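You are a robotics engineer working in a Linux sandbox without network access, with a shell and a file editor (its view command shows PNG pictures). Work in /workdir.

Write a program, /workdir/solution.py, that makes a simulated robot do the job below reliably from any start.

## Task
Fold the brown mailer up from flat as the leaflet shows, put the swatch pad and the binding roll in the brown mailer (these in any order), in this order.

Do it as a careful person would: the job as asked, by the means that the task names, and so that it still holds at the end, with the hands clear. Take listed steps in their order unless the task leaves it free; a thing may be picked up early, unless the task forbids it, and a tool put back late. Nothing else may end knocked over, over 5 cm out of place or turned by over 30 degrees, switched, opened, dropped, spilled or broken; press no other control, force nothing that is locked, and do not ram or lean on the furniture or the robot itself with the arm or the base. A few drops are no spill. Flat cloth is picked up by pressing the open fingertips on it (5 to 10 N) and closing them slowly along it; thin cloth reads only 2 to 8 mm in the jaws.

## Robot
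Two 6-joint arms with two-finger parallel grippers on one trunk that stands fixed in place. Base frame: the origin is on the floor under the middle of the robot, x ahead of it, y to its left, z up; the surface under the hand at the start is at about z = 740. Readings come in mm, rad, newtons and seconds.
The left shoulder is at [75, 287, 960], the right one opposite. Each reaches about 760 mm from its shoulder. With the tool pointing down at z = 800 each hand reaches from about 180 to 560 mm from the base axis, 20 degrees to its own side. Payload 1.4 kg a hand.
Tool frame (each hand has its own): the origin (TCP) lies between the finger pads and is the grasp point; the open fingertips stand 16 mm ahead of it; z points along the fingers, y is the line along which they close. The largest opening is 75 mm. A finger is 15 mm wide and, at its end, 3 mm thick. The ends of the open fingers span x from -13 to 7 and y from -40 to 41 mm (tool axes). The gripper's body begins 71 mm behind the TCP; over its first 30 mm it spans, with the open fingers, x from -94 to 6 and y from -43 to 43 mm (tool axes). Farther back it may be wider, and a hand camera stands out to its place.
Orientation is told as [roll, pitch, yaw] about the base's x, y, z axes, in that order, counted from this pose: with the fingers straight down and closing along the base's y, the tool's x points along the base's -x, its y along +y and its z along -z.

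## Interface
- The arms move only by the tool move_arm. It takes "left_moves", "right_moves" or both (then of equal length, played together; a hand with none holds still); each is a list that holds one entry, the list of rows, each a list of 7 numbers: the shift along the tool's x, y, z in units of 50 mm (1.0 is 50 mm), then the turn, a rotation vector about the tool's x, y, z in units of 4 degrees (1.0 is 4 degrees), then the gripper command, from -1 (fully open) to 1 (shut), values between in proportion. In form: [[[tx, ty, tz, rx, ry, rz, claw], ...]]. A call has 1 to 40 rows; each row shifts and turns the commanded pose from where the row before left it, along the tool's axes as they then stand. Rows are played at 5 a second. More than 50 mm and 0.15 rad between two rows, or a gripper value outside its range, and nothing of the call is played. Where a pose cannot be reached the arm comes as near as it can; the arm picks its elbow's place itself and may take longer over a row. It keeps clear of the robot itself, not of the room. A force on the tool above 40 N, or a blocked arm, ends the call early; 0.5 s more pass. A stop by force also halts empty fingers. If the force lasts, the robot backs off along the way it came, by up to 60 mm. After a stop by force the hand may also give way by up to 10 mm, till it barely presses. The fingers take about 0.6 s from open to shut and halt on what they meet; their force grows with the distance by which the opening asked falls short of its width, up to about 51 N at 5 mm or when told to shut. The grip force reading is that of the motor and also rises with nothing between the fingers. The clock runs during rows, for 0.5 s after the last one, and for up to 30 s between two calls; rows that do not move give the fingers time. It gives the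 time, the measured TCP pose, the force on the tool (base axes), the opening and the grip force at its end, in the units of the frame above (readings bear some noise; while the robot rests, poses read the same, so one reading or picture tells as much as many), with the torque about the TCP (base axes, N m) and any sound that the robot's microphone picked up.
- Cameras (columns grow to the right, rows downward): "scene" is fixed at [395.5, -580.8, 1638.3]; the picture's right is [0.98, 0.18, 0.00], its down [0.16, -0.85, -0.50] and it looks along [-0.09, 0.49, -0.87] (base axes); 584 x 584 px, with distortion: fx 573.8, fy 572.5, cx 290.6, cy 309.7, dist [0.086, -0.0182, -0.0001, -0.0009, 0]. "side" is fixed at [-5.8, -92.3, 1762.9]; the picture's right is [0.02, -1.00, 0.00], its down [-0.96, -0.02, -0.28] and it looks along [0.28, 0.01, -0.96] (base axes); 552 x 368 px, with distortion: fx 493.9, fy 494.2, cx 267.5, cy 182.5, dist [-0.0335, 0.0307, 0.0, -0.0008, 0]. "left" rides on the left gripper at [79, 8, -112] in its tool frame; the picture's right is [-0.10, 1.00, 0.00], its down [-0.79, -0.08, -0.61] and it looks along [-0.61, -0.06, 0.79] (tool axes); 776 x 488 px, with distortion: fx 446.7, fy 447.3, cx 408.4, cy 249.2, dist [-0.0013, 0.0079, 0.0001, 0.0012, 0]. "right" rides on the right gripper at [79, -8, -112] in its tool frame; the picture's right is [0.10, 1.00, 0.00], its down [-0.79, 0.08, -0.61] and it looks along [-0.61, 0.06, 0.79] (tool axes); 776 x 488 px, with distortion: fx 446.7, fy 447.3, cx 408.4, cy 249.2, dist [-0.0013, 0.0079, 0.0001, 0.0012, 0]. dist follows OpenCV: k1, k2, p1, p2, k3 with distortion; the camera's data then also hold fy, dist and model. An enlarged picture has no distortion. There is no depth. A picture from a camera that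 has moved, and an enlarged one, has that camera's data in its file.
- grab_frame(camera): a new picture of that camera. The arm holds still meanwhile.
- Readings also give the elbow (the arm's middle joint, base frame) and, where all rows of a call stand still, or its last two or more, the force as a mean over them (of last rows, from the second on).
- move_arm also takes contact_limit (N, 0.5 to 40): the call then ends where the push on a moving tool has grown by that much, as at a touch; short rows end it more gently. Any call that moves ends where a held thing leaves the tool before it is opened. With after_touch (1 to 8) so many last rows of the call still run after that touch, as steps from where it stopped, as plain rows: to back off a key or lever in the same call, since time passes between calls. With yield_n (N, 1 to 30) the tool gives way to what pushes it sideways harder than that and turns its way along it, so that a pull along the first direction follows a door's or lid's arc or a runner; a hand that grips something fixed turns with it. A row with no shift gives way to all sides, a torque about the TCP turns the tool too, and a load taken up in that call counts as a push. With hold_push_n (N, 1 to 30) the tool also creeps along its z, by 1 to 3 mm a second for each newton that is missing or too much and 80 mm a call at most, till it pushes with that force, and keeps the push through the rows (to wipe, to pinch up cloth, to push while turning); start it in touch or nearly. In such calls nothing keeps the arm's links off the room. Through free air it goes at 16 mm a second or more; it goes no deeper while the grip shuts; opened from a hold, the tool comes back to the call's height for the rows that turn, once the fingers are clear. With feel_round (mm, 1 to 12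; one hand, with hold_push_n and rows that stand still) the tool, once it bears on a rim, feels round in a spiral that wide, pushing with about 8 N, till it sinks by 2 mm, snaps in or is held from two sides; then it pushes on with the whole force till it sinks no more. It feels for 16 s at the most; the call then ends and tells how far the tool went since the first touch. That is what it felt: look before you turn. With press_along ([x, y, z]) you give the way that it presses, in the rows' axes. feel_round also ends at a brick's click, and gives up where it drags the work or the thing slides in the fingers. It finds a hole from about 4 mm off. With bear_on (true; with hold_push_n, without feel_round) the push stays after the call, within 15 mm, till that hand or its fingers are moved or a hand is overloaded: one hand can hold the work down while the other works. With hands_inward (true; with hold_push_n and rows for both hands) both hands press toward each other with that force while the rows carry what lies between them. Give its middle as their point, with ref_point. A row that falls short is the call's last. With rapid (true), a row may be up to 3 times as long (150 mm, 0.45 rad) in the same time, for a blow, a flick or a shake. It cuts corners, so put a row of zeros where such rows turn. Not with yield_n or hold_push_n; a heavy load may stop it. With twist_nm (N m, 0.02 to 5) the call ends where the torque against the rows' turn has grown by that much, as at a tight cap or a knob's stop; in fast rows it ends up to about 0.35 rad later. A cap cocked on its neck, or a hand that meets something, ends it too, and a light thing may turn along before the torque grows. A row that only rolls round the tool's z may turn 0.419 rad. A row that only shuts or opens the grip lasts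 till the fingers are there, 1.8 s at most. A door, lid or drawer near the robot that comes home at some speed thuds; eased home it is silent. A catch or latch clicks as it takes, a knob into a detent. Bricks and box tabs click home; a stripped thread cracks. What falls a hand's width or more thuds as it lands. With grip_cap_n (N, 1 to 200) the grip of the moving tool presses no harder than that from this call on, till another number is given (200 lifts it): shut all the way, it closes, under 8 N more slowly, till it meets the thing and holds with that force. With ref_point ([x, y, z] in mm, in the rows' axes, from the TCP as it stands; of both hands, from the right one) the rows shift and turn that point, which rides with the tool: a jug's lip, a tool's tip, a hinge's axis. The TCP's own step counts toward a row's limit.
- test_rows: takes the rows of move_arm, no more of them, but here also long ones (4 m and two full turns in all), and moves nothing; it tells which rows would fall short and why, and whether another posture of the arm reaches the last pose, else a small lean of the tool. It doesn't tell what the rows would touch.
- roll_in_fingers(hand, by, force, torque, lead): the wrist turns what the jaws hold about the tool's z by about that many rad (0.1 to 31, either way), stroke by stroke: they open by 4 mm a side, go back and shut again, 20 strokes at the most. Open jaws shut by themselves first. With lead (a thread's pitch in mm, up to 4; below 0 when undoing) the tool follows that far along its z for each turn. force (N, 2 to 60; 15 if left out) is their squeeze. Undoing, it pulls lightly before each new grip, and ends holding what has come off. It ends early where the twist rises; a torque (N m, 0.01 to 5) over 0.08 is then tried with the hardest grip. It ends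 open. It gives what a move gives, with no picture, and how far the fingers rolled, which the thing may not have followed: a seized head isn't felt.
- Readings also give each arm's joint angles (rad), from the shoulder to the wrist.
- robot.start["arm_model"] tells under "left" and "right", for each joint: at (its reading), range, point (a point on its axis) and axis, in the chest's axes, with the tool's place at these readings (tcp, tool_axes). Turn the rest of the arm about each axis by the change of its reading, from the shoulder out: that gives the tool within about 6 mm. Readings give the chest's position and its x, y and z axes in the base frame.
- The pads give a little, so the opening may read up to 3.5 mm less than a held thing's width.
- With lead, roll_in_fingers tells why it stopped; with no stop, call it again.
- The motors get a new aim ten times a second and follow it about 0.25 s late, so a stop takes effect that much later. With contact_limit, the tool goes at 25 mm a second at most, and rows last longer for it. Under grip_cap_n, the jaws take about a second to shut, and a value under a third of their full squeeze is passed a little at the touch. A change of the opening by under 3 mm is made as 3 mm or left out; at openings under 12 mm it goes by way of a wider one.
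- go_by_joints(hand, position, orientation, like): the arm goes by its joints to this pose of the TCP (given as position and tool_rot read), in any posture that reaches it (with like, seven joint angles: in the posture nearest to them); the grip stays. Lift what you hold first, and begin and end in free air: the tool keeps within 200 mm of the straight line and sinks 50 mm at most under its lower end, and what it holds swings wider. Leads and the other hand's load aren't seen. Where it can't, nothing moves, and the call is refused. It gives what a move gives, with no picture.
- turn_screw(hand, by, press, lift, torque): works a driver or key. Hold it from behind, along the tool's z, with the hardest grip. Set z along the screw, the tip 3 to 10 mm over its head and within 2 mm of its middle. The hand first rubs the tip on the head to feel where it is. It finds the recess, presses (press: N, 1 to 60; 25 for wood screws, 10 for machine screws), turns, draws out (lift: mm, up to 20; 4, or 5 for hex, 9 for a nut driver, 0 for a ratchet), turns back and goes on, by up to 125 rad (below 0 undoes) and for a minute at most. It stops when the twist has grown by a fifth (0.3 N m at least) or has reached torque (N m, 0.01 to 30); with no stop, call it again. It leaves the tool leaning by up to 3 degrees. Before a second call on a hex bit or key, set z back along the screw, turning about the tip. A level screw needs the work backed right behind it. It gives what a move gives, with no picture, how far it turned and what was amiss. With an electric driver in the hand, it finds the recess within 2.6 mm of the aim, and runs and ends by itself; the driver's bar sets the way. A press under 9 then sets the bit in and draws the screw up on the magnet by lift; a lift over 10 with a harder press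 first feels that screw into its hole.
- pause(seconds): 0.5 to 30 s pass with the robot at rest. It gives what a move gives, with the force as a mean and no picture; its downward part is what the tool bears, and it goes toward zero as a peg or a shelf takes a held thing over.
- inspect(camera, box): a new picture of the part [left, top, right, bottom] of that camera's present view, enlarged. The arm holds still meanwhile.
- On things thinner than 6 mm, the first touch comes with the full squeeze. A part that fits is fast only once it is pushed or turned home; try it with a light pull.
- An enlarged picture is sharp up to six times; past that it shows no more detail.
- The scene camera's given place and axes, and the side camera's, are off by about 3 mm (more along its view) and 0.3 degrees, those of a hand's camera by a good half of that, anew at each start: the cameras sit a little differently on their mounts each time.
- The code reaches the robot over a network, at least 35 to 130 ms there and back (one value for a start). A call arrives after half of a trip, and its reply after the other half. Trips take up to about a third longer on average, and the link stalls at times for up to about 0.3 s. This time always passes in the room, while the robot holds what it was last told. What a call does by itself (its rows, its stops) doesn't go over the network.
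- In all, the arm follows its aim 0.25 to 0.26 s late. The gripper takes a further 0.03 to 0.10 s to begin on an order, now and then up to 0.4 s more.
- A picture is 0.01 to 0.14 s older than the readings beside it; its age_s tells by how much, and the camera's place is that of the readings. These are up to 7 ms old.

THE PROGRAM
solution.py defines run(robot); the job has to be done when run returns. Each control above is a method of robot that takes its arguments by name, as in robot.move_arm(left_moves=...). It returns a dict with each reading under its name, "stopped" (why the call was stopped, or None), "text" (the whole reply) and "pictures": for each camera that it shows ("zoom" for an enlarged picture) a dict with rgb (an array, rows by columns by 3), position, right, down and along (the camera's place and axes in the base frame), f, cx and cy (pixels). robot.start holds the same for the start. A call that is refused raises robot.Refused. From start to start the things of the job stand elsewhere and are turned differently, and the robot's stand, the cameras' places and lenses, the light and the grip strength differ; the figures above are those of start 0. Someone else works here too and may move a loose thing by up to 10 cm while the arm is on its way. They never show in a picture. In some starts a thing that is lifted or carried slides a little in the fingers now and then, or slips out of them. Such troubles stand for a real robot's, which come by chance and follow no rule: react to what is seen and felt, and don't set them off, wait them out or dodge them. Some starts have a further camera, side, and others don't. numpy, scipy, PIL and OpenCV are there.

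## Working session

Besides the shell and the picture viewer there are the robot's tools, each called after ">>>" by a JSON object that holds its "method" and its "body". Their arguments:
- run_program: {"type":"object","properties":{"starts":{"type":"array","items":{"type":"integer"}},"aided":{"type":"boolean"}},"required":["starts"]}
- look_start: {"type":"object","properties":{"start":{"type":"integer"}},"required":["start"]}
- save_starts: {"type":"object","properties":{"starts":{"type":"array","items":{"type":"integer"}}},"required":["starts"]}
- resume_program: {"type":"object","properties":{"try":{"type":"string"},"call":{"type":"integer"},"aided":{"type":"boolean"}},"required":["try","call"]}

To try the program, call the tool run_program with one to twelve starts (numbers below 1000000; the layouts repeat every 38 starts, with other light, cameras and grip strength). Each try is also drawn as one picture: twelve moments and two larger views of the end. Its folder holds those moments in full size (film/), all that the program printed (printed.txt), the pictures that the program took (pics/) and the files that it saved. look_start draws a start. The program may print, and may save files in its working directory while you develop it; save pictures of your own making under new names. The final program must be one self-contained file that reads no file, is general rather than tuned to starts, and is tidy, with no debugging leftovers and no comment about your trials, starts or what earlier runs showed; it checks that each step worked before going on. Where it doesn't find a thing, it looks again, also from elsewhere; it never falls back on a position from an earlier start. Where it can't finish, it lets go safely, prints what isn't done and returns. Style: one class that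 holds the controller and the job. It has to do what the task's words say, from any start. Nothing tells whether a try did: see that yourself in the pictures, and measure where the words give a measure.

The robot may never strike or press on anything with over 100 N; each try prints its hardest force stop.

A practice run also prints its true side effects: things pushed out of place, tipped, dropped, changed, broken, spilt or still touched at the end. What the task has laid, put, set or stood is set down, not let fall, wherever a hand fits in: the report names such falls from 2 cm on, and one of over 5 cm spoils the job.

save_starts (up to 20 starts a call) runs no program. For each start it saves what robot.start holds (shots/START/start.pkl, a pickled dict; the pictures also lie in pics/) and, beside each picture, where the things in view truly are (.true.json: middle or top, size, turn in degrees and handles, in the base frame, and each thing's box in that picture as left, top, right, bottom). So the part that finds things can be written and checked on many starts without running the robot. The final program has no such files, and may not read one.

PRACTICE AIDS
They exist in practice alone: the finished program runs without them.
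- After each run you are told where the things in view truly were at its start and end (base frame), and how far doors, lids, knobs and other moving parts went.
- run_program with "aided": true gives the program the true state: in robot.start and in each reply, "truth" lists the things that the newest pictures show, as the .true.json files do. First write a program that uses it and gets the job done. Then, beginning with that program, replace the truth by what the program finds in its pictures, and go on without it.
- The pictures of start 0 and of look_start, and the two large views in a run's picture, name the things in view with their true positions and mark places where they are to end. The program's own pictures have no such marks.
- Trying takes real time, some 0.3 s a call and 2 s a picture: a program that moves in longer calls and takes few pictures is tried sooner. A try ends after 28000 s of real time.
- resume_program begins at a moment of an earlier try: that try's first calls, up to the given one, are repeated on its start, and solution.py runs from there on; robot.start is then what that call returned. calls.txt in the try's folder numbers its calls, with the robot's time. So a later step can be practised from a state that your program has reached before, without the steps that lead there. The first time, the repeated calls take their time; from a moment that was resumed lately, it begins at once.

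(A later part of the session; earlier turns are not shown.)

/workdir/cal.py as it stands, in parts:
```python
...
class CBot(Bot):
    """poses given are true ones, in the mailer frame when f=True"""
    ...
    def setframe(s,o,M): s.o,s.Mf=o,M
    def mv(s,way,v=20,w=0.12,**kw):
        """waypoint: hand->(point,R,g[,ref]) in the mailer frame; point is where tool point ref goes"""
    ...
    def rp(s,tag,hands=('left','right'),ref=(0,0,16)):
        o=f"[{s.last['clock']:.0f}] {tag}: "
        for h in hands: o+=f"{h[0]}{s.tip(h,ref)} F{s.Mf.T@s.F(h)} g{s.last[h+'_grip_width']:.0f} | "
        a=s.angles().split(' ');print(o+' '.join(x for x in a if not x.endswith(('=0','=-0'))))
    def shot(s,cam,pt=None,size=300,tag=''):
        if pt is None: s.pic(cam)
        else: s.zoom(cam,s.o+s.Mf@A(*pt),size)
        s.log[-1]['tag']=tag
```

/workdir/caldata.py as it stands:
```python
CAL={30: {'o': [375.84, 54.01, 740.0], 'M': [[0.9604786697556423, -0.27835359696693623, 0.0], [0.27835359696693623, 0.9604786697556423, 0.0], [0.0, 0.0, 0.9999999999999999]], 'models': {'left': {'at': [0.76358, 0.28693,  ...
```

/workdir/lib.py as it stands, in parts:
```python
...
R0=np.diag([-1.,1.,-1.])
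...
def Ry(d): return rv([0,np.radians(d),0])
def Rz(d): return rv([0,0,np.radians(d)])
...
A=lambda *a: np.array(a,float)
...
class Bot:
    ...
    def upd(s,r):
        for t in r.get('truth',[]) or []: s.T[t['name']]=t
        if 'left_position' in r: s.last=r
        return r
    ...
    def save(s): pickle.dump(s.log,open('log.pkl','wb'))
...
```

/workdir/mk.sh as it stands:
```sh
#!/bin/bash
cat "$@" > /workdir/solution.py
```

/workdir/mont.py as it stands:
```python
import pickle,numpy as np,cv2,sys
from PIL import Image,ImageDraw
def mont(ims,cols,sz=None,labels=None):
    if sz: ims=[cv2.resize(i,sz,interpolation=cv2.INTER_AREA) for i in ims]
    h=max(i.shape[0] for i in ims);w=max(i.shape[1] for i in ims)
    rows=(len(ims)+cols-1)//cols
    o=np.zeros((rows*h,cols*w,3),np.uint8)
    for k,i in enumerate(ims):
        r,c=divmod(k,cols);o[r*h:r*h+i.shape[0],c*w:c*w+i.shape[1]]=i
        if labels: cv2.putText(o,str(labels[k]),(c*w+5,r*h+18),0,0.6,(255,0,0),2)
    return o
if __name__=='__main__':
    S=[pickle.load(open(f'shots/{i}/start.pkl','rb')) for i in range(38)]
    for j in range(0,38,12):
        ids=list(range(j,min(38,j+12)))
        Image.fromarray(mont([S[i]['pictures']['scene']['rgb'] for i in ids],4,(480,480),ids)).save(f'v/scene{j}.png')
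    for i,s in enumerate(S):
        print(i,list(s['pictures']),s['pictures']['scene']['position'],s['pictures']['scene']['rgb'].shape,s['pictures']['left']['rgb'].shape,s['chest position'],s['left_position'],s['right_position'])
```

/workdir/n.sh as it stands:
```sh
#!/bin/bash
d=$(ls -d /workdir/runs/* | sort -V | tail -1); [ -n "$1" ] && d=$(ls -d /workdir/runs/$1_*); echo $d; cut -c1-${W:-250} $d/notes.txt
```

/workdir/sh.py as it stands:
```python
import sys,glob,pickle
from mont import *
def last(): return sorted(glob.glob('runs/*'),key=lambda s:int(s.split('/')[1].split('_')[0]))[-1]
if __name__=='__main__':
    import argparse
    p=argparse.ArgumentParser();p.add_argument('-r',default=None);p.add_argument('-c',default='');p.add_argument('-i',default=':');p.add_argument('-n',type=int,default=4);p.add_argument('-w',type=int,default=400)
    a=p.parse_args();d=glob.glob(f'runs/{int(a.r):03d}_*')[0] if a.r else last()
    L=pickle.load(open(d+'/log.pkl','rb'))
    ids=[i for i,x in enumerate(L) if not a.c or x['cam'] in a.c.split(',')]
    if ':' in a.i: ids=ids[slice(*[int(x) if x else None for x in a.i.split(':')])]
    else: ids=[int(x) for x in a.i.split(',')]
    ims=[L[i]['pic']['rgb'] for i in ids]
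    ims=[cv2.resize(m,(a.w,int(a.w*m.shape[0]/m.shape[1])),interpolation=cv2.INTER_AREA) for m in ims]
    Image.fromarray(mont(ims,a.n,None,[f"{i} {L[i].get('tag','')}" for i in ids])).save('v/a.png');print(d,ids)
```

```bash
cd /workdir; ./n.sh; python3 sh.py -n 4 -w 400
```

```text
/workdir/runs/011_start30
tilt 10
[8] down: l[  0.3 228.    0.1] F[-0.3  1.1  0.1] g60 | M[376, 54, 741] y-74 t0
[9] v218 z-1: l[ -0.4 223.1  -0.7] F[-1.3  2.4  2.1] g60 | M[376, 54, 741] y-74 t0
[10] v218 z2: l[  0.  223.    0.6] F[ 0.7  2.2 -0.7] g60 | M[376, 54, 741] y-74 t0 LO=0.6
[12] v217.5 z6: l[ -0.4 222.8   5.1] F[ 1.8  2.1 -1.6] g60 | M[376, 54, 741] y-74 t0 LI=0.4 LT=0.6 LO=2.1
[13] v217 z12: l[ -0.3 222.8  11.1] F[ 1.1  1.4 -0.3] g60 | M[376, 54, 741] y-74 t0 LI=1.4 LT=1.7 LO=3.9
[15] v216 z20: l[ -0.7 221.7  18.8] F[-0.4  1.4 -0.5] g60 | M[376, 54, 741] y-74 t0 LI=3 LT=3.4 LO=6
[16] v214 z30: l[ -0.1 216.1  28. ] F[ 0.5  0.1 -1.3] g60 | M[376, 54, 741] y-74 t0 LI=0.9 LT=0.8
[18] rel: l[ -0.9 245.5  28.6] F[ 2.3  0.3 -0.8] g60 | M[376, 54, 741] y-74 t0 LI=0.9 LT=0.8
tilt 30
[20] down: l[ -0.1 228.   -0.3] F[-1.1  1.7  6. ] g60 | M[376, 54, 741] y-74 t0 LI=0.9 LT=0.8
[22] v218 z-1: l[ -0.7 226.7  -0.4] F[ 1.4  9.7 15.3] g60 | M[376, 54, 741] y-74 t0 LI=0.9 LT=0.8
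[23] v218 z2: l[ -0.9 224.1   0.1] F[1.2 1.9 3.2] g60 | M[376, 54, 741] y-74 t0 LI=0.6 LT=0.5
[24] v217.5 z6: l[ -1.  223.9   3.8] F[ 0.7  1.9 -2. ] g60 | M[376, 54, 741] y-74 t0 LI=0.6 LT=0.5 LO=1.4
[25] v217 z12: l[ -1.  223.7   8.5] F[-0.1  2.2 -0.6] g60 | M[376, 54, 741] y-74 t0 LI=1 LT=1.3 LO=3.2
[27] v216 z20: l[ -1.  222.4  17.1] F[-1.   2.  -1.1] g60 | M[376, 54, 741] y-74 t0 LI=2.5 LT=3 LO=5.6
[29] v214 z30: l[ -0.9 216.9  28.2] F[ 0.3  1.  -0.4] g60 | M[376, 54, 741] y-74 t0 LI=0.5
[30] rel: l[ -0.7 246.2  29.2] F[ 0.8 -0.5  0.1] g60 | M[376, 54, 741] y-74 t0 LI=0.5
[35] v215 z0: l[ -3.5 218.   -0.4] F[ 0.4 10.3  6.8] g75 | M[377, 47, 741] y-73 t0 LI=0.5 LT=0.4
STOPPED stopped in row 2 (right hand): the force on the tool passed its limit at 40 N (the readings are from after the stop); the commanded pose is now the measured one
[36] v190 z5: l[ -5.1 218.   -0. ] F[-0.6 -0.9  1.9] g75 | M[377, 44, 741] y-73 t0 LI=0.5 LT=0.5
[40] v170 z10: l[  2.1 171.7   9. ] F[-0.8 -1.1 -1.1] g75 | M[384, 21, 741] y-73 t0
[42] a45: l[  1.1 143.2  35.4] F[ 1.1  1.  -0.8] g75 | M[384, 21, 741] y-73 t0
[44] rel: l[  2.  169.   11.1] F[ 0.5  0.3 -0.7] g75 | M[384, 21, 741] y-73 t0
[47] a70: l[  1.5 125.7  47.1] F[ 1.  -0.2 -0.1] g75 | M[384, 21, 741] y-73 t0
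[49] rel: l[  1.3 169.6  11.3] F[-0.9 -0.6  0.4] g75 | M[384, 21, 741] y-73 t0
[52] a90: l[  0.5 109.2  50.4] F[ 0.3  0.3 -1. ] g75 | M[384, 21, 741] y-73 t0
[55] rel: l[  0.6 168.7  11. ] F[-1.2 -0.6  1.5] g75 | M[384, 21, 741] y-73 t0
[59] a110: l[-0.  90.1 46.9] F[ 0.5  0.5 -0.9] g75 | M[384, 21, 741] y-73 t0
[62] rel: l[  1.3 169.7  10.8] F[-2.  -0.8  1.4] g75 | M[384, 21, 741] y-73 t0
[66] a130: l[ 1.  74.4 39. ] F[-0.4  0.8  1. ] g75 | M[384, 21, 741] y-73 t0
[69] rel: l[  1.1 168.5  11. ] F[ 0.9 -0.2 -1.2] g75 | M[384, 21, 741] y-73 t0
[71] rel: l[  0.7 238.8  20.8] F[-0.4 -0.3  0.3] g75 | M[384, 21, 741] y-73 t0
[82] wait: l[  0.6 219.6  54.1] F[-0.8  0.  -0.1] g75 | M[384, 21, 741] y-73 t0
runs/011_start30 [0, 1, 2, 3, 4, 5, 6, 7]
```

View /workdir/v/a.png

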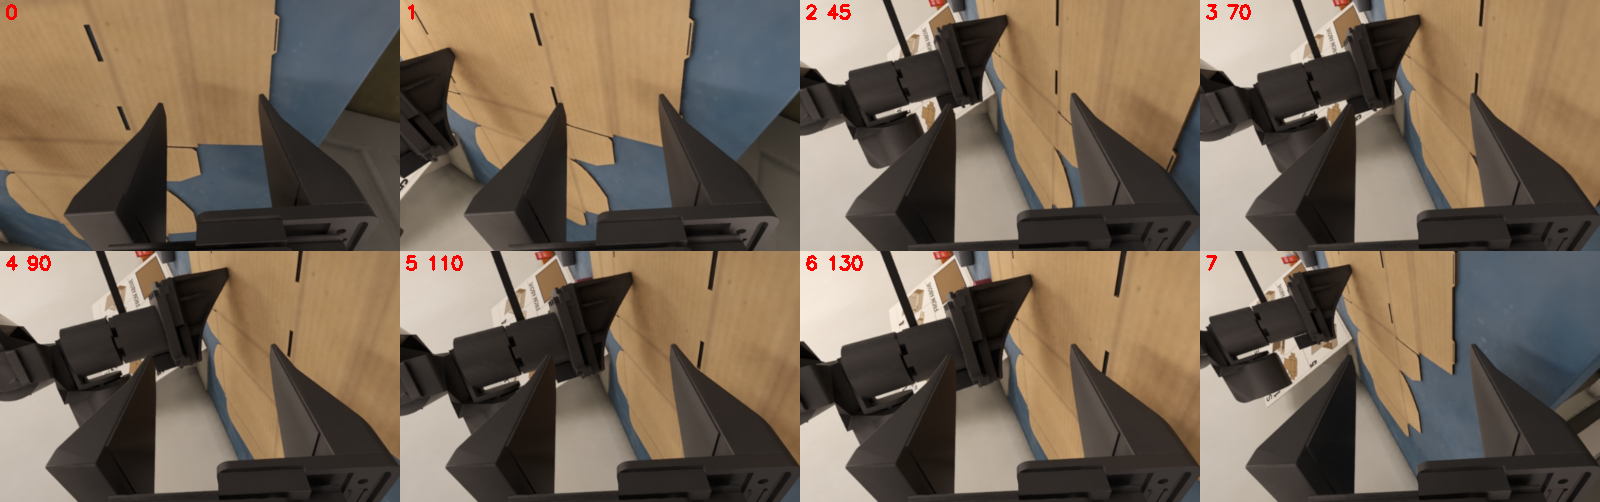

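```bash
cd /workdir; cat > e.py <<'E'
def run(robot):
    c=CAL[30];b=CBot(robot,{h:c[h] for h in('left','right')},c['models']);b.setframe(A(*c['o']),np.array(c['M']))
    b.mv([{'right':((20,-80,150),Rz(60)@R0,0),'left':((-60,150,150),R0,0)},{'right':((20,-80,15),None,0)},{'right':((20,-80,-18),None,0),'v':5}],v=35)
    g=75;ref=(0,-g/2,16);RL=Rz(-90)@R0;V=60
    def ang(n='front wall'): return b.T['brown mailer '+n]['now']
    def arc(a,r): return (-64-r*np.cos(np.radians(a)),V,1.4+r*np.sin(np.radians(a))-1.4)
    for top in (25,50):
        b.mv([{'left':((-128,V,70),Ry(-10)@RL,g,ref)},{'left':((-125,V,8),None,g,ref)},{'left':((-124.5,V,-1.5),None,g,ref),'v':3}]);b.rp('down',['left'],ref)
        if ang()>4: break
        b.mv({'left':((-114,V,-1),None,g,ref)},v=2);b.rp('push',['left'],ref)
        for a in range(5,top+1,10 if top<30 else 15):
            b.mv({'left':(arc(a,50),Ry(-10+a*.6)@RL,g,ref)},v=2);b.rp(f'a{a}',['left'],ref)
        b.shot('left')
        b.mv({'left':(arc(top,75),None,g,ref)},v=5);b.rp('rel',['left'],ref)
        b.upd(robot.pause(seconds=3));b.rp('wait',['left'],ref)
    b.shot('left')
    b.mv([{'left':((-135,V,70),Ry(-35)@RL,g,ref)},{'left':((-130,V,0.5),None,g,ref),'v':8}]);b.rp('down',['left'],ref)
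    b.mv([{'left':((-115,V,1),None,g,ref),'v':3},{'left':(arc(20,48),None,g,ref),'v':3}]);b.rp('under',['left'],ref)
    for top in (70,90,110,130):
        b.mv([{'left':(arc(a,45),Ry(-35)@RL,g,ref)} for a in range(30,top+1,10)],v=8);b.rp(f'a{top}',['left'],ref)
        b.mv([{'left':(arc(a,45),None,g,ref)} for a in range(top-10,9,-10)],v=8);b.rp(f'back',['left'],ref)
        b.shot('left')
    b.upd(robot.pause(seconds=10));b.rp('wait',['left'])
    b.upd(robot.pause(seconds=30));b.rp('wait',['left'])
    b.save()
E
./mk.sh lib.py vis.py cal.py caldata.py e.py
```

```text
(no output)
```

>>> {"method": "run_program", "body": {"starts": [30], "aided": true}}

```text
start 30: the program ran to its end; ended at 103 s after 35 calls; force stops 0; side effects: mailer is still touched; picture: runs/012_start30/film.png
truly, at the start (base frame, mm): brown mailer middle [376.0, 54.0, 741.0], turned -74.0 degrees; swatch pad middle [343.0, -251.0, 752.0], turned 157.0 degrees; brown mailer inside top [379.0, 55.0, 743.0], turned -74.0 degrees; binding roll middle [516.0, -200.0, 756.0], turned 172.0 degrees; brown mailer front wall middle [287.0, 28.0, 741.0], turned to 0.0 degrees (shut 90.0, open 0.0); brown mailer right front ear middle [323.0, -95.0, 741.0], turned to -0.0 degrees (shut 90.0, open 0.0); brown mailer right inner wall middle [430.0, -135.0, 741.0], turned to 0.0 degrees (shut 90.0, open 0.0); brown mailer right wall top middle [422.0, -104.0, 741.0], turned to 0.0 degrees (shut 90.0, open 0.0); brown mailer left front ear middle [252.0, 152.0, 741.0], turned to -0.0 degrees (shut 90.0, open 0.0); brown mailer right outer wall middle [413.0, -73.0, 741.0], turned to 0.0 degrees (shut 90.0, open 0.0); brown mailer left outer wall middle [339.0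, 181.0, 741.0], turned to 0.0 degrees (shut 90.0, open 0.0); brown mailer left wall top middle [330.0, 212.0, 741.0], turned to 0.0 degrees (shut 90.0, open 0.0); brown mailer left inner wall middle [321.0, 243.0, 741.0], turned to 0.0 degrees (shut 90.0, open 0.0); brown mailer back wall middle [465.0, 80.0, 741.0], turned to -0.0 degrees (shut 90.0, open 0.0); tray middle [389.0, -435.0, 767.0], turned -90.0 degrees; brown mailer right back ear middle [500.0, -44.0, 741.0], turned to 0.0 degrees (shut 90.0, open 0.0)
truly, at the end (base frame, mm): brown mailer middle [376.0, 54.0, 741.0], turned -74.0 degrees; swatch pad middle [343.0, -251.0, 752.0], turned 157.0 degrees; brown mailer inside top [380.0, 55.0, 743.0], turned -74.0 degrees; binding roll middle [516.0, -200.0, 756.0], turned 172.0 degrees; brown mailer right outer wall middle [413.0, -74.0, 742.0], turned to 0.0 degrees (shut 90.0, open 0.0); brown mailer right wall top middle [422.0, -105.0, 742.0], turned to -0.0 degrees (shut 90.0, open 0.0); brown mailer right back ear middle [500.0, -44.0, 742.0], turned to 0.0 degrees (shut 90.0, open 0.0); brown mailer back wall middle [465.0, 80.0, 741.0], turned to 0.0 degrees (shut 90.0, open 0.0); brown mailer right inner wall middle [431.0, -135.0, 742.0], turned to -0.0 degrees (shut 90.0, open 0.0); brown mailer right front ear middle [323.0, -95.0, 742.0], turned to 0.0 degrees (shut 90.0, open 0.0); brown mailer front wall middle [287.0, 28.0, 742.0], turned to 0.0 degrees (shut 90.0, open 0.0); brown mailer right lid wing middle [586.0, -3.0, 741.0], turned to 0.0 degrees (shut 90.0, open 0.0); brown mailer lid middle [553.0, 105.0, 742.0], turned to -0.0 degrees (shut 90.0, open 0.0); brown mailer left front ear middle [252.0, 151.0, 742.0], turned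 to -0.0 degrees (shut 90.0, open 0.0); brown mailer left outer wall middle [339.0, 181.0, 742.0], turned to -0.0 degrees (shut 90.0, open 0.0); brown mailer left wall top middle [330.0, 212.0, 742.0], turned to -0.0 degrees (shut 90.0, open 0.0)
truly, parts that move: brown mailer front wall turns from 90 (shut) to 0 (open) degrees: 0 at the start, 0 to 0 on the way, 0 at the end; brown mailer right front ear turns from 90 (shut) to 0 (open) degrees: -0 at the start, -0 to -0 on the way, 0 at the end; brown mailer right inner wall turns from 90 (shut) to 0 (open) degrees: 0 at the start, 0 to 0 on the way, -0 at the end; brown mailer right wall top turns from 90 (shut) to 0 (open) degrees: 0 at the start, 0 to 0 on the way, -0 at the end; brown mailer left front ear turns from 90 (shut) to 0 (open) degrees: -0 at the start, -0 to -0 on the way, -0 at the end; brown mailer right outer wall turns from 90 (shut) to 0 (open) degrees: 0 at the start, 0 to 0 on the way, 0 at the end; brown mailer left outer wall turns from 90 (shut) to 0 (open) degrees: 0 at the start, 0 to 0 on the way, -0 at the end; brown mailer left wall top turns from 90 (shut) to 0 (open) degrees: 0 at the start, 0 to 0 on the way, -0 at the end
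```

```bash
cd /workdir; ./n.sh; python3 sh.py -n 4 -w 400
```

```text
/workdir/runs/012_start30
[8] down: l[-98.3  83.1 106.4] F[-0.5  1.1 -0.1] g48 | M[376, 54, 741] y-74 t0
[10] push: l[-90.1  90.3 105.5] F[-0.1 -1.4  0.1] g75 | M[376, 54, 741] y-74 t0
[11] a5: l[-88.5  91.2 109.9] F[ 0.2 -0.1 -1.2] g75 | M[376, 54, 741] y-74 t0
[13] a15: l[-86.9  91.9 118.5] F[ 0.5  0.3 -0.2] g75 | M[376, 54, 741] y-74 t0
[14] a25: l[-84.2  93.8 127.6] F[-0.4 -0.4  0.6] g75 | M[376, 54, 741] y-74 t0
[16] rel: l[-101.6   81.1  139. ] F[ 1.  -1.6 -0.9] g75 | M[376, 54, 741] y-74 t0
[20] wait: l[-101.6   81.1  139. ] F[ 1.7 -0.5 -0.9] g75 | M[376, 54, 741] y-74 t0
[22] down: l[-97.2  82.5 109.7] F[-1.1  0.7  0.3] g75 | M[376, 54, 741] y-74 t0
[24] push: l[-89.5  90.6 109.4] F[-0.4 -0.1  0. ] g75 | M[376, 54, 741] y-74 t0
[25] a5: l[-88.9  91.2 114.3] F[ 1.1 -0.9  0. ] g75 | M[376, 54, 741] y-74 t0
[27] a20: l[-85.4  93.8 127.2] F[-1.   0.2 -0.7] g75 | M[376, 54, 741] y-74 t0
[29] a35: l[-80.5  98.5 138.4] F[-1.   0.6  0.5] g75 | M[376, 54, 741] y-74 t0
[31] a50: l[-74.6 104.2 146.8] F[-1.7  0.1 -0.4] g75 | M[376, 54, 741] y-74 t0
[33] rel: l[-86.4  95.2 166.7] F[-0.1  0.2 -1. ] g75 | M[376, 54, 741] y-74 t0
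[37] wait: l[-86.2  95.  166.7] F[ 0.5 -0.9 -0.4] g75 | M[376, 54, 741] y-74 t0
[39] down: l[-99.5  83.6 179.1] F[-0.3  1.8 -1.2] g75 | M[376, 54, 741] y-74 t0
[42] under: l[-80.7  98.4 189.2] F[ 0.9 -2.   1.5] g75 | M[376, 54, 741] y-74 t0
[44] a70: l[-52.5 121.  207. ] F[ 0.6 -1.3  0. ] g75 | M[376, 54, 741] y-74 t0
[46] back: l[-81.2  98.  181.7] F[ 0.1 -1.   1.3] g75 | M[376, 54, 741] y-74 t0
[48] a90: l[-40.5 131.  205.6] F[-1.2  0.2  0.1] g75 | M[376, 54, 741] y-74 t0
[50] back: l[-80.8  99.2 182.2] F[ 0.2  0.2 -0.2] g75 | M[376, 54, 741] y-74 t0
[53] a110: l[-29.4 142.5 199.7] F[-1.1  1.6 -0.9] g75 | M[376, 54, 741] y-74 t0
[56] back: l[-80.2  98.4 181.2] F[ 0.6 -1.5 -0.5] g75 | M[376, 54, 741] y-74 t0
[59] a130: l[-19.8 149.4 188.7] F[ 0.  -0.6  0.2] g75 | M[376, 54, 741] y-74 t0
[62] back: l[-79.6  98.9 181.5] F[-0.1  0.4  1.1] g75 | M[376, 54, 741] y-74 t0
[73] wait: l[-52.9 121.6 194.6] F[0.3 0.7 0.9] g75 | M[376, 54, 741] y-74 t0
[103] wait: l[-53.  121.6 194.3] F[0.2 1.2 0.1] g75 | M[376, 54, 741] y-74 t0
runs/012_start30 [0, 1, 2, 3, 4, 5, 6]
```

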